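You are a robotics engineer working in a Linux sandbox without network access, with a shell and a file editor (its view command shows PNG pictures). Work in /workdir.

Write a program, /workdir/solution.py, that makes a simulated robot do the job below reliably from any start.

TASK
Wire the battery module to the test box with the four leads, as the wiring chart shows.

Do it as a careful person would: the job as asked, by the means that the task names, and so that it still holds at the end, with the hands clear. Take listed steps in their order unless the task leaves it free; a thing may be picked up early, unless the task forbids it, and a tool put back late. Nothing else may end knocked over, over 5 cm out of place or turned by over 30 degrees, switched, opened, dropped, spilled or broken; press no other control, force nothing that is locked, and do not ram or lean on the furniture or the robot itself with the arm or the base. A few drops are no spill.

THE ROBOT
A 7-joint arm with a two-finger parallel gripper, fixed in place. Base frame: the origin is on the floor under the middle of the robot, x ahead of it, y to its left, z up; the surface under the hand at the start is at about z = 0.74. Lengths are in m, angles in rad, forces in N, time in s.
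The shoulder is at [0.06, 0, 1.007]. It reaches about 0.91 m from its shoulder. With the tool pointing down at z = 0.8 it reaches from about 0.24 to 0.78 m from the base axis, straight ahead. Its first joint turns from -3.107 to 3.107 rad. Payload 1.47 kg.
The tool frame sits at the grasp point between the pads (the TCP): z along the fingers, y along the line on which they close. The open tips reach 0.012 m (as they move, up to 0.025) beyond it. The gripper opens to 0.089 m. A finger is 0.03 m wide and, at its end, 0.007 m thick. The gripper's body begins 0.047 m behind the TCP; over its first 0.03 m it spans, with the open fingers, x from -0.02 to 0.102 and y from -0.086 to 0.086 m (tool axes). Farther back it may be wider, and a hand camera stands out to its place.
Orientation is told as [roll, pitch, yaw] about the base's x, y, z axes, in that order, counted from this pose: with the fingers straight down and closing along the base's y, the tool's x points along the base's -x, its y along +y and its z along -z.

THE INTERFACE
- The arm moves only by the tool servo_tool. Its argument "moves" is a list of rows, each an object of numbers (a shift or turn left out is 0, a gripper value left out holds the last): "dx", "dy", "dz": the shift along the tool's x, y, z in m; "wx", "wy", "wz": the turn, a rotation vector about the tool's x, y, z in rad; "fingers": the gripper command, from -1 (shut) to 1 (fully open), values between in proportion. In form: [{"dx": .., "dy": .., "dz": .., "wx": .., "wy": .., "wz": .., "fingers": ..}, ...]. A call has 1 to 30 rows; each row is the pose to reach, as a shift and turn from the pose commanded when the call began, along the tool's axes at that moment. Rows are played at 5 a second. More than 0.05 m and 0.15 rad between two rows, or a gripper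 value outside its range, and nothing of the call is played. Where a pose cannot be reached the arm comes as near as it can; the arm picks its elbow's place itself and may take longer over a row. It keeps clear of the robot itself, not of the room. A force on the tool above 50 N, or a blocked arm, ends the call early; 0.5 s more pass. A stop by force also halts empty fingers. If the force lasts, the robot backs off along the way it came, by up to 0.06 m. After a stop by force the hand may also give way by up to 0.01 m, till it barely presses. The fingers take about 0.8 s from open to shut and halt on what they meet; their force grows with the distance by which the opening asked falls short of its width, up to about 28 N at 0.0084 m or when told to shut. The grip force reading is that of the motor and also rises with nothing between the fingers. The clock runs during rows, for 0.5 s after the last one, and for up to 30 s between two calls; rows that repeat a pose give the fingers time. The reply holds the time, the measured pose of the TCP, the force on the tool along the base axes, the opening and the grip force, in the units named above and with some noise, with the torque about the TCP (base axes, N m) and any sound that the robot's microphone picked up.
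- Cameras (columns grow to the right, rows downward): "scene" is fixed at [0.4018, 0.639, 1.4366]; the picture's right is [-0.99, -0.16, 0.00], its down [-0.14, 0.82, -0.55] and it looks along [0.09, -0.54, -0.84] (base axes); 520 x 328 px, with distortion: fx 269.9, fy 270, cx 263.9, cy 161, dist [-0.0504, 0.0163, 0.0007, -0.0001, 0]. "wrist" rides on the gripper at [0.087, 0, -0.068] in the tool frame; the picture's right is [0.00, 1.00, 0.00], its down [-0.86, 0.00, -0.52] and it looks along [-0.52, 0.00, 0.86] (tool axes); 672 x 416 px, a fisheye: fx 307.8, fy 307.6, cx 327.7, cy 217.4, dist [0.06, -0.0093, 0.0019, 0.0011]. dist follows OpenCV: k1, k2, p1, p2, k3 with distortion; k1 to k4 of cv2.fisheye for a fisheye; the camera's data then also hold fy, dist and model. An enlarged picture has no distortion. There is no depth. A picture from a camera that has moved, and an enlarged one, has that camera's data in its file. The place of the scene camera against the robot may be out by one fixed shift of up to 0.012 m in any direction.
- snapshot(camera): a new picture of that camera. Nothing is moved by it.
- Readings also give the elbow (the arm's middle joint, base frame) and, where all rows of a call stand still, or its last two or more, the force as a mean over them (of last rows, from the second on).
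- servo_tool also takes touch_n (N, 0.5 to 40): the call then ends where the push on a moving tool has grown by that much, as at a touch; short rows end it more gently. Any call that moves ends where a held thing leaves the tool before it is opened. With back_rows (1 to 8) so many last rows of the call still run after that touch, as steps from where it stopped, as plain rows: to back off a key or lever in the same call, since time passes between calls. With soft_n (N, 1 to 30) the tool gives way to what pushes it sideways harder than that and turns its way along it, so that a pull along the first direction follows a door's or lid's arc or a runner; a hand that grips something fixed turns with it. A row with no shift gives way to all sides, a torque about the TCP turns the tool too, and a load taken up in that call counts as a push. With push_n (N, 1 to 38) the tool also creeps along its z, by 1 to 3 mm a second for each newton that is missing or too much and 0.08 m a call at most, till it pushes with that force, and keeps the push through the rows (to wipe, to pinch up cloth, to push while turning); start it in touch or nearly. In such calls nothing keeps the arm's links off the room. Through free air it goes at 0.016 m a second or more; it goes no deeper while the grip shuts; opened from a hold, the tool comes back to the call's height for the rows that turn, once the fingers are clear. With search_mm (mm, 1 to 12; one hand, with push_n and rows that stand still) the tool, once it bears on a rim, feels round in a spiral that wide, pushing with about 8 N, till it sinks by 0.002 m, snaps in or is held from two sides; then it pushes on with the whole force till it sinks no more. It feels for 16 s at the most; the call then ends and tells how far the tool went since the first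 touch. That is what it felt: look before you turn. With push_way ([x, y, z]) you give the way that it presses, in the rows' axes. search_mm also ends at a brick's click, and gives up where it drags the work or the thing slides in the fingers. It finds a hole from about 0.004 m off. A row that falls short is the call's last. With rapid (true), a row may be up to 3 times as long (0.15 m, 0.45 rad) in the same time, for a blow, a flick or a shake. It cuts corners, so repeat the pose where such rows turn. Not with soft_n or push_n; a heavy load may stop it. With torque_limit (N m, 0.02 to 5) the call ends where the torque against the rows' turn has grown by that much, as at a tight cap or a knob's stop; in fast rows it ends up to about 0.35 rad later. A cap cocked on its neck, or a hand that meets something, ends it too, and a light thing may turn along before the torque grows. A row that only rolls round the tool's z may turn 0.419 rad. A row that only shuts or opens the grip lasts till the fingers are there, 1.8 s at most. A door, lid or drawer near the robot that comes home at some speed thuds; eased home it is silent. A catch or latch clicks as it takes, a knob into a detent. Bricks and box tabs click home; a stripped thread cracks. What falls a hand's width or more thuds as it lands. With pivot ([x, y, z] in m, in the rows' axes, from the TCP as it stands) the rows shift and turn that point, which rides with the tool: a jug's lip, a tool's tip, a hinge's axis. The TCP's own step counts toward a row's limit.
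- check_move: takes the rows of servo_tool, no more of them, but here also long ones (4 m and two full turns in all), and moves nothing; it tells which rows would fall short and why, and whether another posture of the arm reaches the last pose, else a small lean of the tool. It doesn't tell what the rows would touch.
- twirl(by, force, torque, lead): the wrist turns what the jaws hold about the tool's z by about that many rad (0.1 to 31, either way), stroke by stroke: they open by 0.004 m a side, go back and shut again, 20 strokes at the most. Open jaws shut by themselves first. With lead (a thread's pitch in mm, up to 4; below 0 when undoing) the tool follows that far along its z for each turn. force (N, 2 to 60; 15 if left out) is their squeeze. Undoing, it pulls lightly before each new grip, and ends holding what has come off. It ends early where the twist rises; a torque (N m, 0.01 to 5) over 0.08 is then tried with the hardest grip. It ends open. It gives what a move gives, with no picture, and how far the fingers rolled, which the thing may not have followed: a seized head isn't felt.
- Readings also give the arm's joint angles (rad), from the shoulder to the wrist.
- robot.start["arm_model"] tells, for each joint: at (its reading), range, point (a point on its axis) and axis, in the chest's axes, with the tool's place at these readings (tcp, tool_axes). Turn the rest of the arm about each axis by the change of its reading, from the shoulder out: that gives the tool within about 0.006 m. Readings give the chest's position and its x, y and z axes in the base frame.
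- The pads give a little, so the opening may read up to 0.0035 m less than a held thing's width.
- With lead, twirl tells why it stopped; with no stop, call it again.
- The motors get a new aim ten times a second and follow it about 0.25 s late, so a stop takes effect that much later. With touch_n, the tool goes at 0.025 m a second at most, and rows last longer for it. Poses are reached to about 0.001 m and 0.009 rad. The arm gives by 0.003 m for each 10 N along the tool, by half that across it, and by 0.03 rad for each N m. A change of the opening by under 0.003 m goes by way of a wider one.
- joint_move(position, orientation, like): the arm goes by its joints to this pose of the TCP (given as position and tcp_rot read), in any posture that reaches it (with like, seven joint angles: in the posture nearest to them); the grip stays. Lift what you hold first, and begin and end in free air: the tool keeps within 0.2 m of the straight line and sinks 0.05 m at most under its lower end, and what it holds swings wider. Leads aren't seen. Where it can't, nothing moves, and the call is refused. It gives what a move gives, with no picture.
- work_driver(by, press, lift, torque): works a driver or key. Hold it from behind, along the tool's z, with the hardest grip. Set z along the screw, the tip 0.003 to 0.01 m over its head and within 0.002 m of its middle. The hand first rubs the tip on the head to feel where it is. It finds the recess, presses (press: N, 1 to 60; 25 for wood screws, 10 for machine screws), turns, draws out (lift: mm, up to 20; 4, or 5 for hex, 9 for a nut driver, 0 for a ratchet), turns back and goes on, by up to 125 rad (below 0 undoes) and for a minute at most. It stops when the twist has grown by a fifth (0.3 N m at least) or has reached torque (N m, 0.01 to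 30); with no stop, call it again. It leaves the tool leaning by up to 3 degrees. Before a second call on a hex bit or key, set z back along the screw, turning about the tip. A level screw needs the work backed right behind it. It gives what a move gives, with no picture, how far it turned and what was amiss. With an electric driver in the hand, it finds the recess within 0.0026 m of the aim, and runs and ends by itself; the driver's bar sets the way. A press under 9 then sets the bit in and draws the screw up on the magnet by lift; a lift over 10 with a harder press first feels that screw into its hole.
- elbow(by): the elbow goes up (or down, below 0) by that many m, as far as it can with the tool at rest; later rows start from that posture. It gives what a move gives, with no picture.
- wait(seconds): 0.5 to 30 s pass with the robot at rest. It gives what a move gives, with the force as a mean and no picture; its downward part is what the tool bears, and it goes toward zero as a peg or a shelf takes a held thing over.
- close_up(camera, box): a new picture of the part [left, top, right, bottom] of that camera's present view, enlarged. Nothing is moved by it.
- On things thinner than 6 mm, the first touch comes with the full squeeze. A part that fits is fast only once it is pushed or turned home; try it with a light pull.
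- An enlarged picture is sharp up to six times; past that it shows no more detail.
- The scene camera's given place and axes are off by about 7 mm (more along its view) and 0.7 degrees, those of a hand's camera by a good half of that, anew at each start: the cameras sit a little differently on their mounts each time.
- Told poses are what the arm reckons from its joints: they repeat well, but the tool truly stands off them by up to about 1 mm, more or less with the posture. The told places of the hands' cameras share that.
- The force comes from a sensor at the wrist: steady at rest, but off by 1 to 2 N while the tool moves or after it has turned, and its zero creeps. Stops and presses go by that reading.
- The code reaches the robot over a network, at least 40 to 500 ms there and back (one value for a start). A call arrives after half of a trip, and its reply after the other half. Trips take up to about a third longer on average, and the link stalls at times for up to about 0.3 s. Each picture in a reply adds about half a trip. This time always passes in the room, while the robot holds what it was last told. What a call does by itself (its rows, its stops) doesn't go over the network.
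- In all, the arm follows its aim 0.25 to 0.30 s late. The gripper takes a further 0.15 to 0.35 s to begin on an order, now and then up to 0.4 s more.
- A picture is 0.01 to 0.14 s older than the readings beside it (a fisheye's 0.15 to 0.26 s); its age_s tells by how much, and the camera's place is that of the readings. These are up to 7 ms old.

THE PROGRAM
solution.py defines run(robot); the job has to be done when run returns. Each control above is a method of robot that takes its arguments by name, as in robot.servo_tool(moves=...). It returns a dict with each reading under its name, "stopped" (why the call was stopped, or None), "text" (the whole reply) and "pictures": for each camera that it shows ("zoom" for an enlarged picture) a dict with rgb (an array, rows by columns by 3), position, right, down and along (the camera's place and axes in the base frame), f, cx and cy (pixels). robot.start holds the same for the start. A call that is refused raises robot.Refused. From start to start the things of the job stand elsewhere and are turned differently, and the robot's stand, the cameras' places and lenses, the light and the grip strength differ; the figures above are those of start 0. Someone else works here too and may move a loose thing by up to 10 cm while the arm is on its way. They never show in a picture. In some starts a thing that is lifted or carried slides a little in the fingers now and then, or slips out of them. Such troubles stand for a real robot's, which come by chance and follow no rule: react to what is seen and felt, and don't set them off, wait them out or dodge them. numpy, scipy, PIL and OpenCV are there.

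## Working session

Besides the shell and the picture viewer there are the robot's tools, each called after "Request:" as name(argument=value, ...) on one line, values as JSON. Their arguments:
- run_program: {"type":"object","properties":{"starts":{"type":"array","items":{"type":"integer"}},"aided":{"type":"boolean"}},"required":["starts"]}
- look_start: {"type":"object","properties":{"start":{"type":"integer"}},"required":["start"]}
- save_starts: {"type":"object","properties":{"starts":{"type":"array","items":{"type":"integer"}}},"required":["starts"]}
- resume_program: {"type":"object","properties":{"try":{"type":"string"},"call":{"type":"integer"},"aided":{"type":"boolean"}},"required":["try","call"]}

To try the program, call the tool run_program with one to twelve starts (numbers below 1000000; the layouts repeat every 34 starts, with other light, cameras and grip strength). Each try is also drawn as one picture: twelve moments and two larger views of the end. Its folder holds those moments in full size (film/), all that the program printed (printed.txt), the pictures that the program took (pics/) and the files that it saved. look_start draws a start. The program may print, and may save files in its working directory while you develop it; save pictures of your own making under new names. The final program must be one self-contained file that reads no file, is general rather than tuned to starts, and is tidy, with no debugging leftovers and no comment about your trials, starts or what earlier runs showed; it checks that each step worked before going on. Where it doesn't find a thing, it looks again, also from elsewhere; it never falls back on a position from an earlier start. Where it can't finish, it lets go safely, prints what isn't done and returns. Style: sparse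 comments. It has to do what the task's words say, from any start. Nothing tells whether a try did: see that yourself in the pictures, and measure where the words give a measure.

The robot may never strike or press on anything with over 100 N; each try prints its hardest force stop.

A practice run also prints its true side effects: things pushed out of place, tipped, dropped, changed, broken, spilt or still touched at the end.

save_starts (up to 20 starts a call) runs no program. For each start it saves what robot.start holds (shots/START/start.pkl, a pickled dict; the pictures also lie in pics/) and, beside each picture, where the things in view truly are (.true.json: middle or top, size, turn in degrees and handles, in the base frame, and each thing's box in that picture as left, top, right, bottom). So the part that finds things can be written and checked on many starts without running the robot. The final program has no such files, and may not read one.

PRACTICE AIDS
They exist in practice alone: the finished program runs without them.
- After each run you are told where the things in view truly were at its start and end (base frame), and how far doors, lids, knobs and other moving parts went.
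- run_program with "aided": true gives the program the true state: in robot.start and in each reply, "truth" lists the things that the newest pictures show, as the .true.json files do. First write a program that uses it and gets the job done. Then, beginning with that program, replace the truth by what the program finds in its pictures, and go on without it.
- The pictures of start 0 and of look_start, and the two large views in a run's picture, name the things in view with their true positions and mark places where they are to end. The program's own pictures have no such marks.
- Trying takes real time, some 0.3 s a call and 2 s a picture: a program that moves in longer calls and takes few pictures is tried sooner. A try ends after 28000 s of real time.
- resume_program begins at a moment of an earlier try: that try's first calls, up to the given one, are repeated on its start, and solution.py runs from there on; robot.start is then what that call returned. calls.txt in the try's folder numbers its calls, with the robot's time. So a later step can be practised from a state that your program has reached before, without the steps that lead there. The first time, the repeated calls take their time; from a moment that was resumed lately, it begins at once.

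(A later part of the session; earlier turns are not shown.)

```bash
cd /workdir; cat src/h_job.py
```

```text
KINDS = ("module", "box")
ROUNDS = 36
CARRY_HEIGHTS = (0.085, 0.115, 0.15)
DRAG_HEIGHTS = (0.035, 0.06, *CARRY_HEIGHTS)
TIPS = FINGERTIP * UP

# Where the camera looks down from: ahead of and left of the chart, height, then the tool's yaw and lean.
LOOKOUTS = [(-0.25, 0.41, 0.36, -1.57, -0.35), (-0.14, 0.0, 0.41, 3.14, -0.45), (-0.25, -0.41, 0.36, 1.57, -0.35),
            (-0.4, 0.0, 0.33, 0.15, -0.3), (-0.17, 0.24, 0.33, 2.6, -0.45), (-0.17, -0.24, 0.33, -2.6, -0.45),
            (-0.38, 0.25, 0.3, -0.3, -0.3), (-0.38, -0.25, 0.3, 0.3, -0.3)]


class Job:
    def __init__(self, robot):
        self.robot, self.arm = robot, Arm(robot)
        self.planner = Planner(self.arm)
        self.units, self.mount = self.planner.units, np.zeros(6)
        self.lens = View(robot.start["pictures"]["wrist"])
        self.lens_pose = self.arm.position, self.arm.axes
        self.wiring, self.plugged, self.loose, self.ghosts = {}, set(), [], []
        self.overhead, self.views = None, collections.deque(maxlen=len(LOOKOUTS))
        self.failures, self.doubted, self.misses = collections.Counter(), set(), []
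        self.holds, self.landings = {}, []

    def view(self, points=None):
        """The hand camera's picture, enlarged around the points if there are any."""
        if points is None:
            picture = self.robot.snapshot(camera="wrist")["pictures"]["wrist"]
        else:
            local = (np.reshape(points, (-1, 3)) - self.arm.position) @ self.arm.axes
            flat = self.lens.project(self.lens_pose[0] + local @ self.lens_pose[1].T)
            size = np.minimum(np.maximum(np.ptp(flat, axis=0), 100), self.lens.size)
            low = np.clip((flat.min(0) + flat.max(0) - size) / 2, 0, self.lens.size - size)
            picture = self.robot.close_up(camera="wrist", box=[int(v) for v in (*low, *(low + size))])["pictures"]["zoom"]
        record(self)  # DBG
        return View(picture, self.mount)

    def hand_blocks(self):
        return [block.carried(self.arm.position, self.arm.axes).grown(0.002) for block in finger_blocks(self.arm.opening)]

    def travel(self, joints):
        """Bring the empty hand to a posture, by way of higher and nearer ones if need be."""
        def raised(posture):
            position, axes, _ = self.arm.forward(posture)
            place = np.r_[position[:2] * min(1.0, 0.5 / np.linalg.norm(position[:2])), 1.05]
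            found = self.arm.posture(place, tool_axes(np.arctan2(-axes[1, 0], -axes[0, 0])), posture[6])
            return found[0] if found else np.array([posture[0], -0.1, 0.0, 1.9, 0.0, 1.15, posture[6]])

        first, last = raised(self.arm.joints), raised(joints)
        for stops in ([], [last], [first], [first, last]):
            way = [self.arm.joints, *stops, joints]
            if len(stops) == 2 or all(self.planner.is_open(a, b) for a, b in zip(way, way[1:])):
                if all(self.arm.jump(stop) for stop in way[1:]):
                    return
                first = raised(self.arm.joints)
        raise Trouble("no way to the next pose")

    def look_from(self, camera, yaw, lean):
        """Put the camera at this place, or as near it as the arm reaches with room to spare."""
        axes = tool_axes(yaw, lean)
        for nearer in np.arange(0.0, 0.25, 0.02):
            position = camera - axes @ CAMERA - nearer * heading(np.arctan2(camera[1], camera[0]))
            options = [found for roll in (2.0, -2.0) if (found := self.arm.posture(position, axes, roll))]
            if options and hand_clearance(position, axes, RELEASE, self.planner.blocks()) > 0.03:
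                self.travel(min(options, key=lambda found: 20 * found[1] + abs(found[0][6] - self.arm.joints[6]))[0])
                self.arm.play([(self.arm.position, self.arm.axes)], 0.002, rest=2)
                return
        raise Trouble("the view can't be reached")

    def locate_chart(self):
        side = np.sign(self.arm.joints[6])
        for left, height in ((0.0, 1.17), (0.12, 1.12), (-0.12, 1.12)):
            self.look_from(np.array([0.33, left - 0.03, height]), 0.2 * side, 0.75)
            view = self.view()
            view.cover(self.hand_blocks())
            chart = find_chart(view)
            if chart:
                view = self.view(chart.at([-0.23, 0.23, 0.23, -0.23], [-0.05, -0.05, 0.2, 0.2]))
                chart = refine_chart(view, chart)
            if chart:
                self.planner.chart = chart
                yield view

    def locate_units(self):
        chart, side = self.planner.chart, np.sign(self.arm.joints[6])
        for left, ahead, height in ((0.0, -0.56, 0.29), (0.12, -0.5, 0.22), (-0.12, -0.5, 0.22), (0.0, -0.5, 0.33)):
            camera = chart.on_bench(ahead, left, height)
            camera[0] = max(camera[0], 0.25)
            self.look_from(camera, np.arctan2(camera[1], camera[0]) + 0.2 * side, 0.45)
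            for kind, unit in find_units(self.view(), chart).items():
                self.units.setdefault(kind, unit)
            if len(self.units) == 2:
                return
        raise Trouble("the module and the test box were not both found")

    def measure_units(self):
        """Look at each socket row from several sides. This places the units and the camera on its mount."""
        sightings, faces = [], {}
        for kind in KINDS if self.arm.joints[6] < 0 else KINDS[::-1]:
            unit, side = self.units[kind], 1 if kind == "box" else -1
            for k, (yaw, lean, slope) in enumerate(((0.1, 0.45, 0.62), (0.0, 0.0, 1.0), (0.75, 0.15, 0.9), (0.4, 0.3, 0.75))):
                if k == 3 and sum(s[1] == kind for s in sightings) >= 10:
                    break
                yaw = unit.yaw + side * yaw
                self.look_from(unit.middle + 0.22 * (np.sin(slope) * UP - np.cos(slope) * heading(yaw)), yaw, lean)
                view = self.view(unit.at([-0.105, 0.105] * 2, [-0.02, -0.02, 0.04, 0.04]))
                faces.setdefault(kind, view)
                pixels = [find_disc(view, unit, index, 0.004 if k else 0.012) for index in range(4)]
                fresh = [(view, kind, index, pixel) for index, pixel in enumerate(pixels) if pixel is not None]
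                if len(fresh) > 2:
                    adjust([unit], fresh, self.mount, False)
                sightings += fresh
            if sum(s[1] == kind for s in sightings) < 6:
                self.units.pop(kind)
                raise Trouble(f"the sockets of the {kind} are unclear")
        self.mount, error = adjust(list(self.units.values()), sightings, self.mount, True)
        note("mount", self.mount, error, len(sightings), *[(k, u.block().centre.round(4), round(np.degrees(u.yaw) - 90, 1)) for k, u in self.units.items()])  # DBG
        if error > 0.0012:
            self.mount = np.zeros(6)
            self.units.clear()
            raise Trouble("the views of the sockets disagree")
        for kind, unit in self.units.items():
            faces[kind].remount(self.mount)
            unit.face = label_band(faces[kind], unit, np.zeros((1, 3)))[0]
        return {kind: panel_words(faces[kind], unit) for kind, unit in self.units.items()}

    def study(self):
        """Find the chart and the units, and read which lead goes where."""
        labels = None
        for view in self.locate_chart():
            if labels is None:
                self.locate_units()
                labels = self.measure_units()
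                if any(word is None for words in labels.values() for word in words):
                    raise Trouble("the labels are unclear")
            view.remount(self.mount)
            self.planner.chart = refine_chart(view, self.planner.chart) or self.planner.chart
            self.wiring = read_chart(view, self.planner.chart, labels) or {}
            note("wiring", self.wiring)  # DBG
            if self.wiring:
                return
        raise Trouble("the chart could not be read")

    def seat(self, colour, kind):
        unit = self.units[kind]
        return Plug(colour, unit.at(SOCKET_OFFSETS[self.wiring[colour, kind]], 0.0, -BODY[0]), turn(unit.yaw * UP))

    def relocate(self, kind):
        """Find a unit anew by its lettering, in case it was moved."""
        unit, side = self.units[kind], 1 if kind == "box" else -1
        for distance, slope, aside in ((0.33, 0.85, 0.1), (0.24, 0.7, 0.1), (0.33, 0.8, 0.5), (0.24, 0.7, 0.1)):
            yaw = unit.yaw + side * aside
            self.look_from(unit.middle + distance * (np.sin(slope) * UP - np.cos(slope) * heading(yaw)), yaw, 0.35)
            view = self.view()
            view.cover(self.hand_blocks())
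            pose, fit = match_panel(view, unit, [(0.009, 0.003, 0.04, 0.04), (0.003, 0.0005, 0.03, 0.005)])
            if fit < 0.85:
                pose, fit = match_panel(view, unit, [(0.12, 0.004, 0.48, 0.06), (0.004, 0.001, 0.06, 0.01)])
            note("panel", kind, pose, fit)  # DBG
            if fit > 0.7 and np.abs(pose * [1, 1, 0.1]).max() < 0.003:
                return
            if fit > 0.7:
                unit.middle, unit.yaw = unit.at(pose[1], 0.0, pose[0]), unit.yaw + pose[2]

    def inspect(self, kind):
        """Look which of the sockets that were tried hold their plugs, and tell where these plugs are."""
        self.relocate(kind)
        unit, plugs = self.units[kind], []
        view = self.view(unit.at([-0.1, 0.1] * 2, [0.0, 0.0, 0.02, 0.02], [-0.06, -0.06, 0.0, 0.0]))
        for colour in (colour for colour in COLOURS if (colour, kind) in self.holds):
            seat = self.seat(colour, kind)
            fit = best_fit(view, seat, [[-out, 0, 0, 0, 0, 0] for out in (0.0, 0.005, 0.01)], PLUGGED)
            empty = find_hole(view, unit, self.wiring[colour, kind]) is not None
            note("check", colour, kind, (fit.centre - seat.centre) @ seat.axes, fit.quality, empty)  # DBG
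            if (fit.quality < 0.5) if empty else (fit.quality > 0.65):
                self.mark(colour, kind, not empty)
            if (colour, kind) in self.plugged:
                plugs.append(Plug(colour, fit.centre, seat.axes) if fit.quality > 0.6 else seat)
        return plugs

    def anchor(self, colour):
        return next((self.seat(colour, kind).centre for kind in KINDS if (colour, kind) in self.plugged), None)

    def mark(self, colour, kind, home):
        (self.plugged.add if home else self.plugged.discard)((colour, kind))
        self.planner.seats = [(kind, self.wiring[colour, kind]) for colour, kind in self.plugged]

    def scan(self, points=None):
        """Find the loose plugs in a new picture and remember them."""
        view = self.view(points)
        view.cover(self.hand_blocks())
        self.views.append(copy.deepcopy(view))
        view.cover([block.grown(0.002) for block in self.planner.blocks()])
        self.overhead = Overhead(view, self.planner.chart)
        self.forget([plug for plug in self.loose if self.overhead.lacks(plug) or not self.open_ends(plug.colour)])
        found = [plug for plug in self.overhead.plugs() if self.open_ends(plug.colour)]
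        for plug in found:
            same = [old for old in self.known(plug.colour) if np.linalg.norm(old.centre - plug.centre) < 0.012]
            ghost = any(np.linalg.norm(plug.centre - ghost) < 0.01 for ghost in self.ghosts)
            if plug.trust > (4.4 if ghost else 3.8) and all(plug.blur < 1.5 * old.blur for old in same):
                self.forget(same)
                self.loose.append(plug)
        note("scan", *[f"{p.colour}{p.centre[:2].round(3)} {np.degrees(p.yaw):.0f} t{p.trust:.1f} q{p.quality:.2f};" for p in found])  # DBG
        return found

    def survey(self, lookouts, until=lambda: False):
        """Scan from these (camera, yaw, lean) in turn."""
        self.views.clear()
        for lookout in lookouts:
            with contextlib.suppress(Trouble):
                self.look_from(*lookout)
                self.scan()
            if until():
                return

    def lookouts(self, count):
        """Views over the whole bench, the nearest first."""
        places = [(self.planner.chart.on_bench(*lookout[:3]), *lookout[3:]) for lookout in LOOKOUTS[:count]]
        return sorted(places, key=lambda place: np.linalg.norm(place[0] - self.arm.position))

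    def known(self, colour):
        return [plug for plug in self.loose if plug.colour == colour]

    def forget(self, plugs):
        self.loose = [plug for plug in self.loose if plug not in plugs]

    def open_ends(self, colour):
        return [kind for kind in KINDS if (colour, kind) not in self.plugged]

    def plan(self, plug, kind, others, overhead=None):
        worst = 1.4 + 0.2 * min(self.failures[plug.colour], 4) + 0.8 * bool(overhead)
        return self.planner.grasp(plug, self.units[kind], self.wiring[plug.colour, kind], others, worst, overhead)

    def handy(self, plug, kind):
        """Whether a plug lies so that it will be easy to take, even if it gets nudged."""
        others = [other for other in self.loose if other.colour != plug.colour]
        return self.planner.room(plug.centre) > 0.07 and self.planner.grasp(plug, self.units[kind], self.wiring[plug.colour, kind], others, 0.9)

    def pick(self, grasp, kind):
        """Take a plug after a close look at it, and tell how it sits in the hand."""
        arm, plug = self.arm, grasp.plug
        self.travel(grasp.joints)
        for _ in range(3):
            arm.reach(grasp.short_of(HOVER), grasp.axes, opening=grasp.opening, rest=0)
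            camera = grasp.short_of(LOOK) + grasp.axes @ CAMERA
            if clearance(np.linspace(camera, plug.place([-0.03, 0, 0]), 40), self.planner.blocks()) > 0.008:
                self.descend(grasp.short_of(LOOK))
            self.forget([plug])
            seen = self.scan(plug.place(lattice([-0.055, 0.045], [-0.06, 0.06], [0.0])))
            match = [new for new in seen if new.colour == plug.colour and np.linalg.norm(new.centre - plug.centre) < 0.06]
            if not match:
                self.ghosts.append(plug.centre)
                self.misses.append(plug.centre)
                raise Trouble(f"the {plug.colour} plug is not where it was seen")
            plug = min(match, key=lambda new: np.linalg.norm(new.centre - plug.centre))
            free = fit_plug(self.overhead.view, plug, 3 * LYING, 0.0015)
            if free.centre[2] > plug.centre[2] + 0.003 and free.quality > max(plug.quality - 0.02, 0.85):
                plug.centre = free.centre
            better = self.plan(plug, kind, seen, self.overhead)
            note("grasp", plug.centre, np.degrees(plug.yaw), "free", free.centre[2], free.axes[2], free.quality, better and (better.held.args, float(round(better.cost, 2)), better.direct))  # DBG
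            if not better:
                self.misses += 2 * [plug.centre]
                raise Trouble(f"there is no room to take the {plug.colour} plug")
            steady = (np.linalg.norm(angle_between(grasp.axes, better.axes)) < 0.45 and abs(better.joints[6] - grasp.joints[6]) < 1
< truncated lines 267-332 >
...lipped out of the fingers")
            if through:
                return
            if np.linalg.norm(arm.force) > 5:
                break
            apart = [np.linalg.norm(np.r_[place - arm.position, 0.3 * angle_between(arm.axes, turned)]) for place, turned in poses]
            poses = poses[np.argmin(apart):]
        raise Trouble("a lead was held up on the way")

    def swung(self, goal):
        """Upright axes for the tool at a goal, which need no turn of the wrist."""
        arm = self.arm
        orbit = np.arctan2(goal[1], goal[0]) - np.arctan2(arm.position[1], arm.position[0])
        return tool_axes(np.arctan2(arm.axes[1, 1], arm.axes[0, 1]) - np.pi / 2 + orbit)

    def lane(self, held, length):
        others = [plug for plug in self.loose if plug.colour != held.colour]
        spot, way = self.planner.lane(self.arm.position, length, others, self.landings)
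        self.landings.append(spot)
        note("LANE", held.colour, spot, way)  # DBG
        return spot, way

    def lay_out(self, held):
        """Corner points that lift a lead by the held plug and land its other plug in the open, tail towards the hand."""
        spot, way = self.lane(held, 0.06)
        self.forget(self.known(held.colour))
        corners = self.planner.hoist(held, spot)
        return [*corners, corners[-1] - 0.13 * UP, corners[-1] - 0.19 * UP + 0.2 * way]

    def measure_held(self, held, view):
        """Where the plug really sits between the pads. How it is rolled about its pin is of no account afterwards."""
        arm = self.arm
        guess = held.carried(arm.position, arm.axes)
        rolls = (0.0,) if arm.opening < 0.0138 else (0.4, -0.4, 0.0)
        turns = [[0, 0, 0, roll, pitch, 0] for pitch in (0.0, -0.25, 0.25) for roll in rolls]
        fits = []
        for slid, sunk in ((0.0, 0.0), (0.0, -0.004), (0.005, 0.0), (-0.005, 0.0), (0.0, 0.004)):
            fit = best_fit(view, guess.shifted([slid, 0, sunk, 0, 0, 0]), turns, IN_HAND, 0.945)
            fits.append((fit.quality - 30 * np.hypot(slid, sunk), fit))
            if fits[0][0] > 0.75:
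                break
        best = max(fits, key=lambda fit: fit[0])[1]
        change = np.r_[(best.centre - guess.centre) @ guess.axes, angle_between(guess.axes, best.axes)]  # DBG
        note("held", held.colour, held.centre, arm.opening, "change", change, best.quality, [round(float(f[1].quality), 2) for f in fits])  # DBG
        record_held(held)  # DBG
        if best.quality < 0.4:
            return held
        pin = best.axes[:, 0] @ guess.axes
        return held.shifted([*((best.centre - guess.centre) @ guess.axes), *np.cross([1.0, 0.0, 0.0], pin)])

    def insert(self, held, kind):
        """Bring the held plug before its socket, line it up by sight and push it home."""
        arm, colour, unit, index = self.arm, held.colour, self.units[kind], self.wiring[held.colour, kind]
        socket, way, hole = unit.sockets()[index], self.planner.seating(held, unit, index), None
        if not way:
            return self.lay_down(held, kind)
        rest = [other for other in self.open_ends(colour) if other != kind]
        awkward = rest and not any(self.handy(plug, *rest) and not self.given_up(plug) for plug in self.known(colour))
        self.doubted.add(kind)
        self.carry(held.centre, [socket - 0.065 * unit.inward], seat_pose(way.plug, unit, index)[1], way.wrist,
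                   via=self.lay_out(held) if awkward else ())
        for attempt in range(4):
            position, axes = seat_pose(way.plug, unit, index, 0.03)
            self.descend(position + attempt * (hole is None) * (0.005 * UP - 0.008 * unit.inward), axes)
            around = held.carried(arm.position, arm.axes).place(lattice([-0.035, 0.035], [-0.015, 0.015], [0.0]))
            view = self.view(np.vstack([around.reshape(-1, 3), socket - 0.016 * UP, socket + 0.016 * UP]))
            if not self.holds_plug():
                raise Trouble(f"the {colour} plug slipped out")
            held = self.measure_held(held, view)
            way = self.planner.seating(held, unit, index)
            if not way:
                arm.reach(arm.position - 0.02 * unit.inward + 0.04 * UP)
                return self.lay_down(held, kind)
            hole = find_hole(view, unit, index) if hole is None else hole
            if hole is None:
                if attempt > 1:
                    raise Trouble(f"the socket for the {colour} lead is not in sight")
                continue
            home, axes = seat_pose(way.plug, unit, index)
            mouth = hole - axes @ held.place([PIN_TIP, 0.0, 0.0])
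            note("hole", (hole - socket) @ turn(unit.yaw * UP), "tip", angle_between(held.axes, way.plug.axes))  # DBG
            arm.reach(mouth - 0.007 * unit.inward, axes, step=0.008, rest=1)
            arm.reach(mouth - 0.005 * unit.inward, axes, rest=1)
            self.holds[colour, kind] = way.plug
            if self.push_home(mouth + 0.003 * unit.inward, home + hole - socket, unit):
                self.mark(colour, kind, True)
                if not attempt:
                    self.doubted.discard(kind)
                return self.let_go()
            arm.relax()
            arm.reach(mouth - 0.014 * unit.inward, step=0.003, rest=1)
        raise Trouble(f"the {colour} plug would not go in")

    def push_home(self, entry, target, unit):
        """Push the held plug in till it snaps; the tool's places with the pin just entered and right home are given."""
        arm = self.arm
        arm.follow([entry, target, target + 0.003 * unit.inward], step=0.002, touch_n=10, rest=0)
        note("in", (target - arm.position) @ turn(unit.yaw * UP), arm.snapped())  # DBG
        for force in (18, 22, 26, 29):
            if arm.snapped():
                break
            if (target - arm.position) @ unit.inward > 0.008:
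                if force > 18:
                    break
                place, feel = arm.position, {"search_mm": 5}
            else:
                sag = (target - arm.position + 0.0002 * arm.force)[2] if force > 18 else 0.0015
                place, feel = arm.position + np.clip(sag, -0.003, 0.003) * UP, {}
            arm.play([(place, arm.axes)], rest=5, push_n=force, push_way=(unit.inward @ arm.axes).tolist(), **feel)
            note("pushed", force, feel, (target - arm.position) @ turn(unit.yaw * UP), arm.snapped())  # DBG
        return arm.snapped()

    def let_go(self):
        arm = self.arm
        arm.relax()
        arm.grip(max(RELEASE, arm.opening + 0.004))
        arm.follow(arm.position - 0.02 * arm.axes[:, 2], step=0.01, rest=0)
        arm.follow(arm.position - max(BENCH_Z + 0.165 - arm.position[2], 0.0) * arm.axes[:, 2], rest=0)

    def set_down(self, grip, height):
        """Lower this point of the hand to a height over the bench, or till it bears, and let go."""
        arm = self.arm
        drop = (arm.position + arm.axes @ grip)[2] - BENCH_Z - height
        arm.follow(arm.position - drop * UP, step=0.005, touch_n=4, rest=0)
        self.let_go()
        self.scan()

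    def lay_down(self, held, kind):
        """Put the held plug on a free part of the bench."""
        others = [plug for plug in self.loose if plug.colour != held.colour]
        found = self.planner.free_spot(held, self.units[kind], self.wiring[held.colour, kind], others, self.anchor(held.colour))
        note("lay", found)  # DBG
        if not found:
            return self.put_away()
        spot, yaw, wrist = found
        self.carry(held.centre, [spot], tool_pose(held, spot, yaw)[1], wrist)
        self.set_down(held.centre, BODY[2] + 0.0005)

    def put_away(self):
        """Lay down whatever is held, clear of the units, and draw the hand back."""
        arm = self.arm
        if arm.opening < 0.001 or arm.reply["grasp_force"] < 8:
            if arm.position[2] < BENCH_Z + 0.15:
                self.let_go()
            return
        arm.relax()
        spots = self.planner.spots()
        spot = spots[np.argmin(self.planner.unfitness(spots, self.loose) + 4 * np.linalg.norm(spots - arm.position * [1, 1, 0] - BENCH_Z * UP, axis=1))]
        with contextlib.suppress(Trouble):
            self.carry(TIPS, [spot], self.swung(spot), arm.joints[6], DRAG_HEIGHTS[1:])
        self.set_down(TIPS, 0.003)

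    def look_round(self, colour):
        """Look from several sides at the place of a lead's loose plug, or else of its cable."""
        if self.known(colour):
            place = max(self.known(colour), key=lambda plug: plug.trust).centre
        else:
            points = np.array([piece.centre for piece, _ in self.trace(colour)])
            place = points[np.argmin(np.linalg.norm(points - np.median(points, axis=0), axis=1))]
        bearing, side = np.arctan2(place[1], place[0]), np.sign(self.arm.joints[6])
        middle = place * [1, 1, 0] - 0.07 * heading(bearing) * (np.linalg.norm(place[:2]) > 0.6) + (BENCH_Z + 0.33) * UP
        self.survey([(middle - 0.08 * heading(yaw), yaw, -0.35) for yaw in bearing + side * np.array([0.3, 1.6, 3.0, 4.6])])

    def trace(self, colour):
        pieces = cable_pieces(trace_cable(list(self.views), colour, self.planner.chart, self.planner.blocks()), colour)
        note("trace", colour, len(self.views), len(pieces))  # DBG
        if not pieces:
            raise Trouble(f"the {colour} lead is not in sight")
        return pieces

    def fetch(self, colour):
        """Bring a lead into the open by its cable; if a unit is in the way, the lead is lifted over it."""
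        arm, planner = self.arm, self.planner
        grasp = planner.pinch(self.trace(colour), self.loose, self.overhead, self.misses)
        if not grasp:
            raise Trouble(f"the {colour} lead can't be reached")
        self.misses.append(grasp.plug.centre)
        note("FETCH", colour, "pinch", grasp.plug.centre, grasp.plug.yaw, grasp.held.args, grasp.cost)  # DBG
        self.travel(grasp.joints)
        self.close_in(grasp, 0.002)
        arm.grip(0.0)
        if not 0.0015 < arm.opening < 0.0156:
            self.let_go()
            raise Trouble(f"the {colour} cable was missed")
        spot, way = self.lane(grasp.held, 0.2)
        plugs = self.known(colour)
        free = plugs and all(planner.room(np.linspace(plug.centre, spot, 40)).min() > 0.015 for plug in [grasp.plug, *plugs])
        self.forget(plugs)
        arm.follow(grasp.short_of(0.03 if free else LOOK), step=0.005, touch_n=8, rest=0)
        goals = [spot, spot + 0.2 * way]
        self.carry(TIPS, goals, self.swung(goals[-1]), arm.joints[6], DRAG_HEIGHTS, () if free else planner.hoist(grasp.held, spot))
        self.set_down(TIPS, 0.003)

    def given_up(self, plug):
        return sum(np.linalg.norm(plug.centre - miss) < 0.012 for miss in self.misses) > 1

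    def choose(self, colour):
        """The best grasp on a plug of this lead, and the unit that it is to go to."""
        options = []
        for plug in self.known(colour):
            if not self.given_up(plug):
                kind = min(self.open_ends(colour), key=lambda kind: np.linalg.norm(self.units[kind].middle - plug.centre))
                options += [(grasp, kind) for grasp in [self.plan(plug, kind, self.loose)] if grasp]
        return min(options, key=lambda option: option[0].cost + 2 * max(4.2 - option[0].plug.trust, 0), default=None)

    def next_colour(self):
        """One lead at a time. Short links go first, so that the long ones come to lie over them; hemmed-in leads wait."""
        def rank(colour):
            spread = np.linalg.norm(self.seat(colour, "module").centre - self.seat(colour, "box").centre)
            hemmed = any(self.planner.room(plug.centre) < 0.07 for plug in self.known(colour))
            return self.failures[colour] // 5, len(self.open_ends(colour)), spread + 0.07 * hemmed

        return min((colour for colour in COLOURS if self.open_ends(colour)), key=rank)

    def connect(self):
        """Plug in one more end, or make a lead easier to take."""
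        colour, count = self.next_colour(), len(self.plugged)
        self.failures[colour] += 1
        if not self.known(colour):
            self.survey(self.lookouts(len(LOOKOUTS)), until=lambda: self.known(colour))
            self.ghosts.clear()
        choice, ends = self.choose(colour), self.open_ends(colour)
        if not choice and (self.known(colour) or len(ends) == 2):
            self.look_round(colour)
            choice = self.choose(colour)
        if choice:
            grasp, kind = choice
            note("CHOICE", colour, kind, grasp.plug.centre, grasp.held.args, grasp.cost, grasp.direct)  # DBG
            self.insert(self.pick(grasp, kind), kind)
        elif len(ends) == 2:
            self.fetch(colour)
        else:
            kind = next(kind for kind in KINDS if kind not in ends)
            self.misses += 2 * [plug.centre for plug in self.known(colour)]
            for plug in self.inspect(kind):
                if plug.colour == colour:
                    self.insert(self.unplug(plug, kind), kind)
        if len(self.plugged) > count and len(ends) == 1:
            self.failures[colour] = 0

    def check(self):
        """Look at every plug in its socket; True if all are home. One that stands proud is put in afresh."""
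        for kind in KINDS if self.arm.joints[6] < 0 else KINDS[::-1]:
            for plug in self.inspect(kind):
                proud = (self.seat(plug.colour, kind).centre - plug.centre) @ self.units[kind].inward > 0.004
                if proud and self.failures[plug.colour, kind] < 2:
                    self.failures[plug.colour, kind] += 1
                    self.insert(self.unplug(plug, kind), kind)
                    return False
        return len(self.plugged) == 8

    def step(self):
        """Do the next thing; True once all is done and checked."""
        if not self.wiring:
            self.study()
            self.survey(self.lookouts(3))
        if len(self.plugged) == 8:
            return self.check()
        while self.doubted:
            self.inspect(self.doubted.pop())
        if len(self.plugged) < 8:
            self.connect()
        return False


def run(robot):
    begin()  # DBG
    job, done, last = Job(robot), False, None
    mishaps = (Trouble, robot.Refused, ValueError, IndexError, cv2.error)
    for _ in range(ROUNDS):
        try:
            if done := job.step():
                break
        except mishaps as mishap:
            note("TROUBLE", mishap if isinstance(mishap, Trouble) else __import__("traceback").format_exc())  # DBG
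            last = mishap
            with contextlib.suppress(*mishaps):
                job.put_away()
    if done:
        print("All four leads are plugged in as the chart shows.")
    else:
        missing = [f"{colour} lead at the {kind}" for colour in COLOURS for kind in job.open_ends(colour)]
        print(f"Not done: {', '.join(missing) or 'the final check'}. Last trouble: {last}.")
```

```bash
cd /workdir; sed -n 262,336p src/h_job.py; cat src/e_hand.py src/z_dbg.py
```

```text
            note("grasp", plug.centre, np.degrees(plug.yaw), "free", free.centre[2], free.axes[2], free.quality, better and (better.held.args, float(round(better.cost, 2)), better.direct))  # DBG
            if not better:
                self.misses += 2 * [plug.centre]
                raise Trouble(f"there is no room to take the {plug.colour} plug")
            steady = (np.linalg.norm(angle_between(grasp.axes, better.axes)) < 0.45 and abs(better.joints[6] - grasp.joints[6]) < 1
                      and np.linalg.norm(better.position - grasp.position) < 0.025)
            if not steady:
                arm.reach(grasp.short_of(HOVER))
                self.travel(better.joints)
            grasp = better
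            if steady:
                break
        self.forget([plug])
        held = self.take(grasp)
        arm.reach(grasp.short_of(LOOK + 0.01), step=0.02, rest=0)
        return held

    def unplug(self, plug, kind):
        """Take hold of a plug in its socket the way it was put there, and draw it out."""
        arm, unit, held = self.arm, self.units[kind], self.holds[plug.colour, kind]
        grasp = Grasp(plug, held, *tool_pose(held, plug.centre, unit.yaw), RELEASE)
        postures = self.planner.postures(grasp)
        if not postures:
            raise Trouble(f"the {plug.colour} plug can't be reached in its socket")
        note("UNPLUG", plug.colour, kind)  # DBG
        self.doubted.add(kind)
        self.travel(min(postures, key=lambda posture: posture[2])[0])
        held = self.take(grasp)
        self.mark(plug.colour, kind, False)
        arm.follow(arm.position - 0.04 * unit.inward, step=0.002)
        if not self.holds_plug() or arm.force @ unit.inward > 8:
            self.let_go()
            raise Trouble(f"the {plug.colour} plug would not come out")
        return held

    def take(self, grasp):
        arm, plug = self.arm, grasp.plug
        self.close_in(grasp, 0.007 * abs(grasp.axes[2, 1]))
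        held = Plug(plug.colour, (plug.centre - arm.position) @ arm.axes * [1, 0, 1], grasp.held.axes)
        if pad_cover(held) > 0.2:
            arm.grip(0.0)
        if not self.holds_plug():
            self.misses.append(plug.centre)
            self.let_go()
            raise Trouble(f"the {plug.colour} plug was missed")
        return held

    def close_in(self, grasp, deeper):
        arm = self.arm
        start = LOOK if arm.position[2] < grasp.short_of(LOOK + 0.03)[2] else HOVER
        arm.reach(grasp.short_of(start), grasp.axes, opening=grasp.opening, rest=0)
        self.descend(grasp.short_of(0.02))
        miss = np.clip(grasp.short_of(0.02) - arm.position, -0.002, 0.002)
        arm.follow(grasp.short_of(-deeper) + miss, step=0.003, touch_n=4)

    def holds_plug(self):
        return 0.0105 < self.arm.opening < 0.0156

    def descend(self, position, axes=None):
        if not self.arm.follow(position, axes, step=0.005, touch_n=7, rest=1):
            self.doubted.update(KINDS)
            raise Trouble("the hand met something")

    def carry(self, grip, goals, axes, wrist, heights=CARRY_HEIGHTS, via=()):
        """Bring what is held to above the goals in turn. A tug that passes is no reason to give up."""
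        arm, opening = self.arm, self.arm.opening
        poses = self.planner.sweep(grip, goals, axes, wrist, heights, via)
        for _ in range(4):
            through = arm.play(poses, touch_n=8)
            if arm.opening < 0.4 * opening:
                raise Trouble("a lead slipped out of the fingers")
            if through:
                return
            if np.linalg.norm(arm.force) > 5:
                break


FINGERTIP, FULL_OPENING = 0.025, 0.0889
CAMERA = np.array([0.087, 0.0, -0.068])


def span(x, y, z):
    low, high = np.array([x, y, z]).T
    return Block((low + high) / 2, np.eye(3), np.abs(high - low) / 2)


def finger_blocks(opening):
    """Fingers and their links in the tool frame, the two tips first."""
    pieces = ((0.015, 0.007, (0.008, FINGERTIP)), (0.015, 0.012, (-0.01, 0.008)), (0.016, 0.018, (-0.024, -0.01)),
              (0.018, 0.032, (-0.035, -0.024)), (0.02, 0.046, (-0.06, -0.035)))
    return [span((-half, half), (side * opening / 2, side * (opening / 2 + thick)), z)
            for half, thick, z in pieces for side in (1, -1)]


@functools.cache
def hand_points(opening):
    """Points all over the gripper, its camera and the wrist, in the tool frame."""
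    body = [span((-0.021, 0.028), (-0.054, 0.054), (-0.078, -0.047)), span((-0.04, 0.04), (-0.054, 0.054), (-0.16, -0.078)),
            span((-0.06, -0.03), (-0.03, 0.03), (-0.12, -0.078)), span((0.03, 0.106), (-0.018, 0.018), (-0.105, -0.056)),
            span((-0.05, 0.05), (-0.05, 0.05), (-0.3, -0.16))]
    return np.vstack([block.skin(0.012) for block in finger_blocks(opening)] + [block.skin(0.02) for block in body])


@functools.cache
def tip_points(opening):
    return np.vstack([block.skin(0.003) for block in finger_blocks(opening)[:2]])


def note(*items):
    def show(v):
        if isinstance(v, (float, np.floating)):
            return f"{v:.4g}"
        if isinstance(v, np.ndarray):
            return "[" + " ".join(f"{x:.4f}".rstrip("0") for x in v.ravel()) + "]"
        return str(v)
    line = " ".join(show(v) for v in items)
    if LOG[0] is None:
        print(line)
    else:
        LOG[0].write(line + "\n"); LOG[0].flush()


LOG = [None]
RECORDS = []


def begin():
    LOG[0] = open("log.txt", "w")


def record(job):
    import pickle
    RECORDS.append(dict(mount=job.mount.copy(), position=job.arm.position, axes=job.arm.axes, opening=job.arm.opening,
                        units={k: (u.middle.copy(), u.yaw) for k, u in job.units.items()},
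                        chart=job.planner.chart and job.planner.chart.origin.copy(), plugged=set(job.plugged), wiring=dict(job.wiring)))
    note("PIC", len(RECORDS) - 1)
    pickle.dump(RECORDS, open("records.pkl", "wb"))


def record_held(held):
    RECORDS[-1]["held"] = held.colour, held.centre, held.axes
    import pickle
    pickle.dump(RECORDS, open("records.pkl", "wb"))
```

```bash
cd /workdir; cat src/d_plugs.py
```

```text
COLOURS = ("black", "red", "blue", "yellow")
BODY = np.array([0.015, 0.0065, 0.0065])
PIN_TIP = 0.029

# How far a plug's shifts and turns may stray from a guess.
LYING = np.array([0.004, 0.004, 0.001, 0.05, 0.06, 0.2])
PROPPED = np.array([0.004, 0.004, 0.001, 0.2, 0.1, 0.2])
IN_HAND = np.array([0.0006, 0.002, 0.0006, 0.1, 0.15, 0.02])
PLUGGED = np.array([0.006, 0.001, 0.0005, 0.3, 0.03, 0.03])


def tint(rgb, colour):
    """Grows by about one from the bench's grey to the given colour. Black plastic is bluer than a shadow."""
    red, green, blue = np.moveaxis(np.log(rgb + 10.0), -1, 0)
    dark = 4.8 - np.maximum(np.maximum(red, green), blue)
    return {"dark": dark, "black": 0.7 * dark + 2 * np.clip(blue - red, -0.2, 0.3), "red": red - np.maximum(green, blue),
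            "blue": blue - red, "yellow": np.minimum(red, green) - blue}[colour]


class Plug:
    """A plug by the middle of its body; its x axis runs out along the pin."""

    ARC = np.repeat(np.arange(4), 4) * np.pi / 2
    SECTION = (0.0032 * np.sqrt(2) * np.c_[np.cos(ARC + np.pi / 4), np.sin(ARC + np.pi / 4)]
               + 0.0032 * np.c_[np.cos(ARC + np.arange(16) % 4 * np.pi / 6), np.sin(ARC + np.arange(16) % 4 * np.pi / 6)])
    CIRCLE = np.c_[np.cos(np.arange(16) * np.pi / 8), np.sin(np.arange(16) * np.pi / 8)]
    SHELL = np.r_[np.c_[np.full(16, 0.0145), SECTION], np.c_[np.full(16, -0.0145), SECTION]]
    SLEEVE = np.r_[np.c_[np.full(16, -BODY[0]), 0.0042 * CIRCLE], np.c_[np.full(16, -0.025), 0.0028 * CIRCLE]]

    def __init__(self, colour, centre, axes, quality=0.0):
        self.colour, self.centre, self.axes, self.quality = colour, np.array(centre, float), axes, quality
        self.blur, self.trust = 1.0, 0.0

    @property
    def yaw(self):
        return np.arctan2(self.axes[1, 0], self.axes[0, 0])

    def place(self, local):
        return self.centre + np.asarray(local) @ self.axes.T

    def shifted(self, change):
        return Plug(self.colour, self.place(change[:3]), self.axes @ turn(change[3:]))

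    def carried(self, position, axes):
        return Plug(self.colour, position + axes @ self.centre, axes @ self.axes)

    def block(self):
        return Block(self.centre, self.axes, BODY)

    def settle(self, view):
        """Slide the plug along the line of sight till it rests on the bench."""
        slope = self.axes[2, 0]
        height = max(BODY[2] * np.sqrt(1 - slope ** 2) + BODY[0] * max(abs(slope) - 0.08, 0), 0.002 - PIN_TIP * slope)
        self.centre = view.meet(view.project(self.centre), (BENCH_Z + height) * UP, UP)
        return self

    def outline(self, view):
        """Points of the silhouette in the plug's frame, and their outward directions in the picture."""
        pieces = []
        for corners in (self.SHELL, self.SLEEVE):
            flat = view.project(self.place(corners)).astype(np.float32)
            pieces.append((corners, flat, cv2.convexHull(flat, returnPoints=False)[:, 0]))
        points, normals = [], []
        for (corners, flat, hull), (_, other, other_hull) in (pieces, pieces[::-1]):
            for a, b in zip(hull, np.roll(hull, -1)):
                if corners is self.SLEEVE and min(a, b) >= 16:
                    continue
                way = flat[b] - flat[a]
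                count = int(np.linalg.norm(corners[b] - corners[a]) / 0.0015) + 1
                for share in (np.arange(count) + 0.5) / count:
                    if cv2.pointPolygonTest(other[other_hull], (flat[a] + share * way).tolist(), False) < 0:
                        points.append(corners[a] + share * (corners[b] - corners[a]))
                        normals.append(np.array([way[1], -way[0]]) / (np.linalg.norm(way) + 1e-9))
        return np.array(points), np.array(normals)


def fit_plug(view, guess, spread, reach=0.003, width=1.0):
    """Lay the plug's silhouette on the picture's edges; spread says how far each shift and turn may stray."""
    pixel = np.linalg.norm(guess.centre - view.origin) / view.focal[0]
    stride = max(0.4, 0.00008 / pixel)
    image = cv2.GaussianBlur(tint(view.rgb, guess.colour), (0, 0), max(0.6, 0.00012 / pixel))
    change, grain = np.zeros(6), max(0.00025, 0.5 * pixel)
    for window in (reach, reach / 2, 0.001, 0.0007):
        points, normals = guess.shifted(change).outline(view)
        points = points * [1.0, width, 1.0]
        flat = view.project(guess.shifted(change).place(points))
        steps = stride * np.arange(-round(max(window / pixel, 1.5) / stride) - 3, round(max(window / pixel, 1.5) / stride) + 4)
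        profile = sample(image, flat[:, None] + normals[:, None] * steps[:, None])
        fall, steps = np.nan_to_num(profile[:, :-6] - profile[:, 6:]), steps[3:-3]
        peak = np.argmax(np.minimum(fall, 0.6) * np.exp(-0.5 * (steps / steps[-1]) ** 2) + 0.1 * fall, axis=1)
        strength = fall[np.arange(len(fall)), peak]
        weight = np.maximum(fall - 0.6 * strength[:, None], 0) * (np.abs(np.arange(len(steps)) - peak[:, None]) < 6) + 1e-9
        edges = flat + normals * ((weight * steps).sum(1) / weight.sum(1))[:, None]
        open_to_view = sample(view.free, flat) > 0.99
        seen = open_to_view & (strength > 0.15)
        if seen.sum() < 8:
            return guess.shifted(change)

        def misses(values):
            return ((view.project(guess.shifted(values).place(points[seen])) - edges[seen]) * normals[seen]).sum(1) * pixel

        def misfit(values):
            errors = misses(values) / max(grain, window / 4)
            return np.r_[np.sign(errors) * np.sqrt(np.log1p(errors ** 2)), values / spread]

        change = least_squares(misfit, change, x_scale=spread, max_nfev=8).x
    plug = guess.shifted(change)
    plug.blur = pixel
    plug.quality = (np.abs(misses(change)) < 1.6 * grain).sum() / max(open_to_view.sum(), 20)
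    return plug


def best_fit(view, guess, changes, spread, width=1.0):
    """Fit from several starting points, till one fits well."""
    best = None
    for change in changes:
        fit = fit_plug(view, guess.shifted(change), spread, width=width)
        if best is None or fit.quality > best.quality + 0.03:
            best = fit
        if best.quality > 0.9:
            break
    return best


class Overhead:
    """A picture laid flat on the bench at 1 mm a cell, as a map of each lead's colour."""

    CELL = 0.001

    def __init__(self, view, chart):
        self.view, height = view, BENCH_Z + 0.0055
        coarse = chart.on_bench(*np.moveaxis(lattice(np.arange(-0.48, 0.06, 0.01), np.arange(-0.64, 0.64, 0.01)), -1, 0))
        near = np.linalg.norm(coarse - view.origin, axis=-1) < 1.6 * (view.origin[2] - BENCH_Z)
        shown = np.vstack([coarse[view.shows(coarse) & near], view.meet(view.size / 2, height * UP, UP)])
        self.corner = shown.min(0)[:2] - 0.01
        ranges = (np.arange(a, b, self.CELL) for a, b in zip(self.corner, shown.max(0)[:2] + 0.01))
        self.points = lattice(*ranges, [height])[:, :, 0]
        flat = view.project(self.points)
        smooth = cv2.GaussianBlur(view.rgb, (0, 0), 0.3 * self.CELL * view.focal[0] / (view.origin[2] - BENCH_Z))
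        rgb = sample(smooth, flat)
        self.known = (sample(view.free, flat) > 0.99) & (chart.bench_margin(self.points) > 0.003)
        grey = np.median(rgb[self.known], axis=0) if self.known.any() else np.ones(3)
        rgb = np.where(self.known[..., None], rgb / grey, 1.0).astype(np.float32)
        level = cv2.morphologyEx(cv2.blur(rgb.max(2), (3, 3)) * self.known, cv2.MORPH_CLOSE, np.ones((41, 41), np.uint8))
        rgb *= 110.0 / np.maximum(level, 0.3)[..., None]
        self.rgb = rgb  # DBG

        def ramp(colour, low, high):
            return np.clip((tint(rgb, colour) - low) / (high - low), 0, 1).astype(np.float32)

        self.maps = {"red": ramp("red", 0.25, 0.7), "blue": ramp("blue", 0.4, 0.8), "yellow": ramp("yellow", 0.45, 0.9)}
        black = ramp("blue", 0.05, 0.13) * ramp("dark", 0.1, 0.35) * (1 - cv2.dilate(self.maps["blue"], np.ones((3, 3))))
        self.maps["black"] = cv2.morphologyEx(black, cv2.MORPH_CLOSE, cv2.getStructuringElement(cv2.MORPH_ELLIPSE, (5, 5)))

    def read(self, image, points):
        return np.nan_to_num(sample(image, ((points[..., :2] - self.corner) / self.CELL)[..., ::-1]))

    def cables(self, points, colours=COLOURS):
        return np.max([self.read(self.maps[colour], points) for colour in colours], axis=0)

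    def lacks(self, plug):
        """Whether the place of this plug is in plain view and shows nothing of its colour."""
        points = plug.place(lattice([-0.006, 0.0, 0.006], [-0.003, 0.0, 0.003], [0.0]))
        return self.read(self.known.astype(np.float32), points).min() > 0.99 and self.cables(points, [plug.colour]).mean() < 0.25

    def in_the_way(self, grasp):
        """A cost for cables under the fingertips, between the pads or across the plug."""
        def crossed(along, across, colours):
            points = lattice(np.arange(-along, along, 0.001), np.arange(*across, 0.001), [0.0]) * np.array([1, 1, 0])
            return self.cables(centre + np.stack([points, points * [1, -1, 1]]) @ level.T, colours).sum() * 1e-6

        level, half = turn(grasp.plug.yaw * UP), grasp.opening / 2
        centre = grasp.position + FINGERTIP * grasp.axes[:, 2]
        foreign = [colour for colour in COLOURS if colour != grasp.plug.colour]
        return min(1e4 * crossed(0.015, (0.0, half), foreign), 0.8) + min(3e3 * crossed(0.015, (half, half + 0.007), foreign), 0.25)

    def fit(self, guess):
        """The plug near this guess, lying flat or else propped up at one end."""
        slides = [[slid, 0, 0, 0, 0, 0] for slid in (0.0, -0.004, 0.004)]
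        best = best_fit(self.view, guess, slides, LYING)
        for pitch in (0.25, 0.5, -0.25):
            if best.quality < 0.75:
                propped = best_fit(self.view, guess.shifted([0, 0, 0, 0, pitch, 0]).settle(self.view), slides, PROPPED)
                best = propped if propped.quality > max(best.quality + 0.1, 0.65) else best
        return best.settle(self.view)

    def plugs(self):
        """Bodies of a lead's colour with a cable at one end and none at the other."""
        parts = [(lattice([-12, -6, 0, 6, 12], [-4, 0, 4]), 2.0), (lattice([-19, -23, -28, -33], [0]), 0.8),
                 (lattice([-10, 0, 10], [-11, 11]), -0.7), (lattice([20, 23], [-5, 0, 5]), -0.9),
                 (lattice([-22, -27], [-8, 8]), -0.6)]
        offsets = np.vstack([cells.reshape(-1, 2) for cells, _ in parts]) * 0.001
        weights = np.concatenate([np.full(cells.size // 2, 2 * weight / cells.size) for cells, weight in parts])
        yaws = np.arange(40) * np.pi / 20
        turned = np.einsum("yij,pj->ypi", turn(yaws[:, None] * UP)[:, :2, :2], offsets)
        found = []
        for colour, image in self.maps.items():
            depth = cv2.distanceTransform((image > 0.5).astype(np.uint8), cv2.DIST_L2, 3)[::2, ::2]
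            centres = self.points[::2, ::2][(depth > 4) & (depth < 16)][:2500]
            if not len(centres):
                continue
            scores = self.read(np.where(self.known, image, np.float32(0.4)), centres[:, None, None, :2] + turned) @ weights
            for _ in range(5):
                k, y = np.unravel_index(np.argmax(scores), scores.shape)
                if scores[k, y] < 1.7:
                    break
                guess = Plug(colour, [*centres[k, :2], BENCH_Z + BODY[2]], turn(yaws[y] * UP))
                plug = self.fit(guess)
                plug.trust = scores[k, y] + 2 * plug.quality
                scores[guess.block().gap(centres) < 0.004] = 0.0
                if plug.quality > 0.5 and plug.trust > 3.3 and all(other.block().gap(plug.centre) > 0.003 for other in found):
                    found.append(plug)
        return found


def thin_lines(view, colour):
    shade = cv2.GaussianBlur(tint(view.rgb, "dark" if colour == "black" else colour), (0, 0), 0.8)
    floor = -np.inf if colour == "black" else np.median(shade)
    return cv2.morphologyEx(np.maximum(shade, floor), cv2.MORPH_TOPHAT, np.ones((11, 11)))


def trace_cable(views, colour, chart, blocks):
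    """Points in space at which the pictures agree on a thin line of this colour."""
    lines, depths = [], []
    for view in views:
        rays = view.rays(view.pixels())
        depth = np.min([block.entry(view.origin, rays) for block in blocks], axis=0).clip(0, 2).astype(np.float32)
        depth = cv2.erode(depth * view.free, np.ones((3, 3)))
        line = thin_lines(view, colour)
        if colour == "black":
            line -= np.max([thin_lines(view, other) for other in COLOURS[1:]], axis=0)
            dark = cv2.morphologyEx(view.log, cv2.MORPH_CLOSE, np.ones((11, 11))) < np.median(view.log) - 0.5
            depth[(depth < 2) | dark] = 0.0
        lines.append(line)
        depths.append(depth)
    heights, cloud = BENCH_Z + np.arange(0.0025, 0.2, 0.0015), []
    for view, line, depth in zip(views, lines, depths):
        crest = (line == cv2.dilate(line, np.ones((1, 5)))) | (line == cv2.dilate(line, np.ones((5, 1))))
        rays = view.rays(np.argwhere(crest & (line > 0.5) & (depth > 0))[:, ::-1])
        rays = rays[rays[:, 2] < -0.55]
        points = view.origin + rays[:, None] * ((heights - view.origin[2]) / rays[:, 2:])[..., None]
        seen = np.array([np.linalg.norm(points - v.origin, axis=-1) < sample(d, v.project(points)) for v, d in zip(views, depths)])
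        strength = np.nan_to_num([sample(image, v.project(points)) for v, image in zip(views, lines)])
        agree, deny = (seen & (strength > 0.35)).sum(0), (seen & (strength < 0.2)).sum(0)
        valid = (agree >= np.where(heights < BENCH_Z + 0.003, 2, 3)) & (deny == 0) & seen[views.index(view)]
        score = np.where(valid, (seen * strength).sum(0) - (heights - BENCH_Z), -1.0)
        cloud += list(points[np.arange(len(points)), score.argmax(1)][valid.any(1)])
    cloud = np.reshape(cloud, (-1, 3))
    cloud = cloud[(chart.bench_margin(cloud) > -0.02) & (np.min([block.gap(cloud) for block in blocks], axis=0) > 0.001)]
    return cloud[np.unique(np.round(cloud / 0.003), axis=0, return_index=True)[1]]


def cable_pieces(cloud, colour):
    """Short straight stretches of a traced cable, each as a plug would be told, with its steepness."""
    pieces = []
    for point in cloud:
        near = cloud[np.linalg.norm(cloud - point, axis=1) < 0.014]
        if len(near) > 5 and all(np.linalg.norm(piece.centre - near.mean(0)) > 0.007 for piece, _ in pieces):
            _, spread, ways = np.linalg.svd(near - near.mean(0), full_matrices=False)
            if spread[1] < 0.4 * spread[0] and spread[0] > 0.005 * np.sqrt(len(near)):
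                pieces.append((Plug(colour, near.mean(0), turn(np.arctan2(ways[0, 1], ways[0, 0]) * UP)), abs(ways[0, 2])))
    return pieces
```

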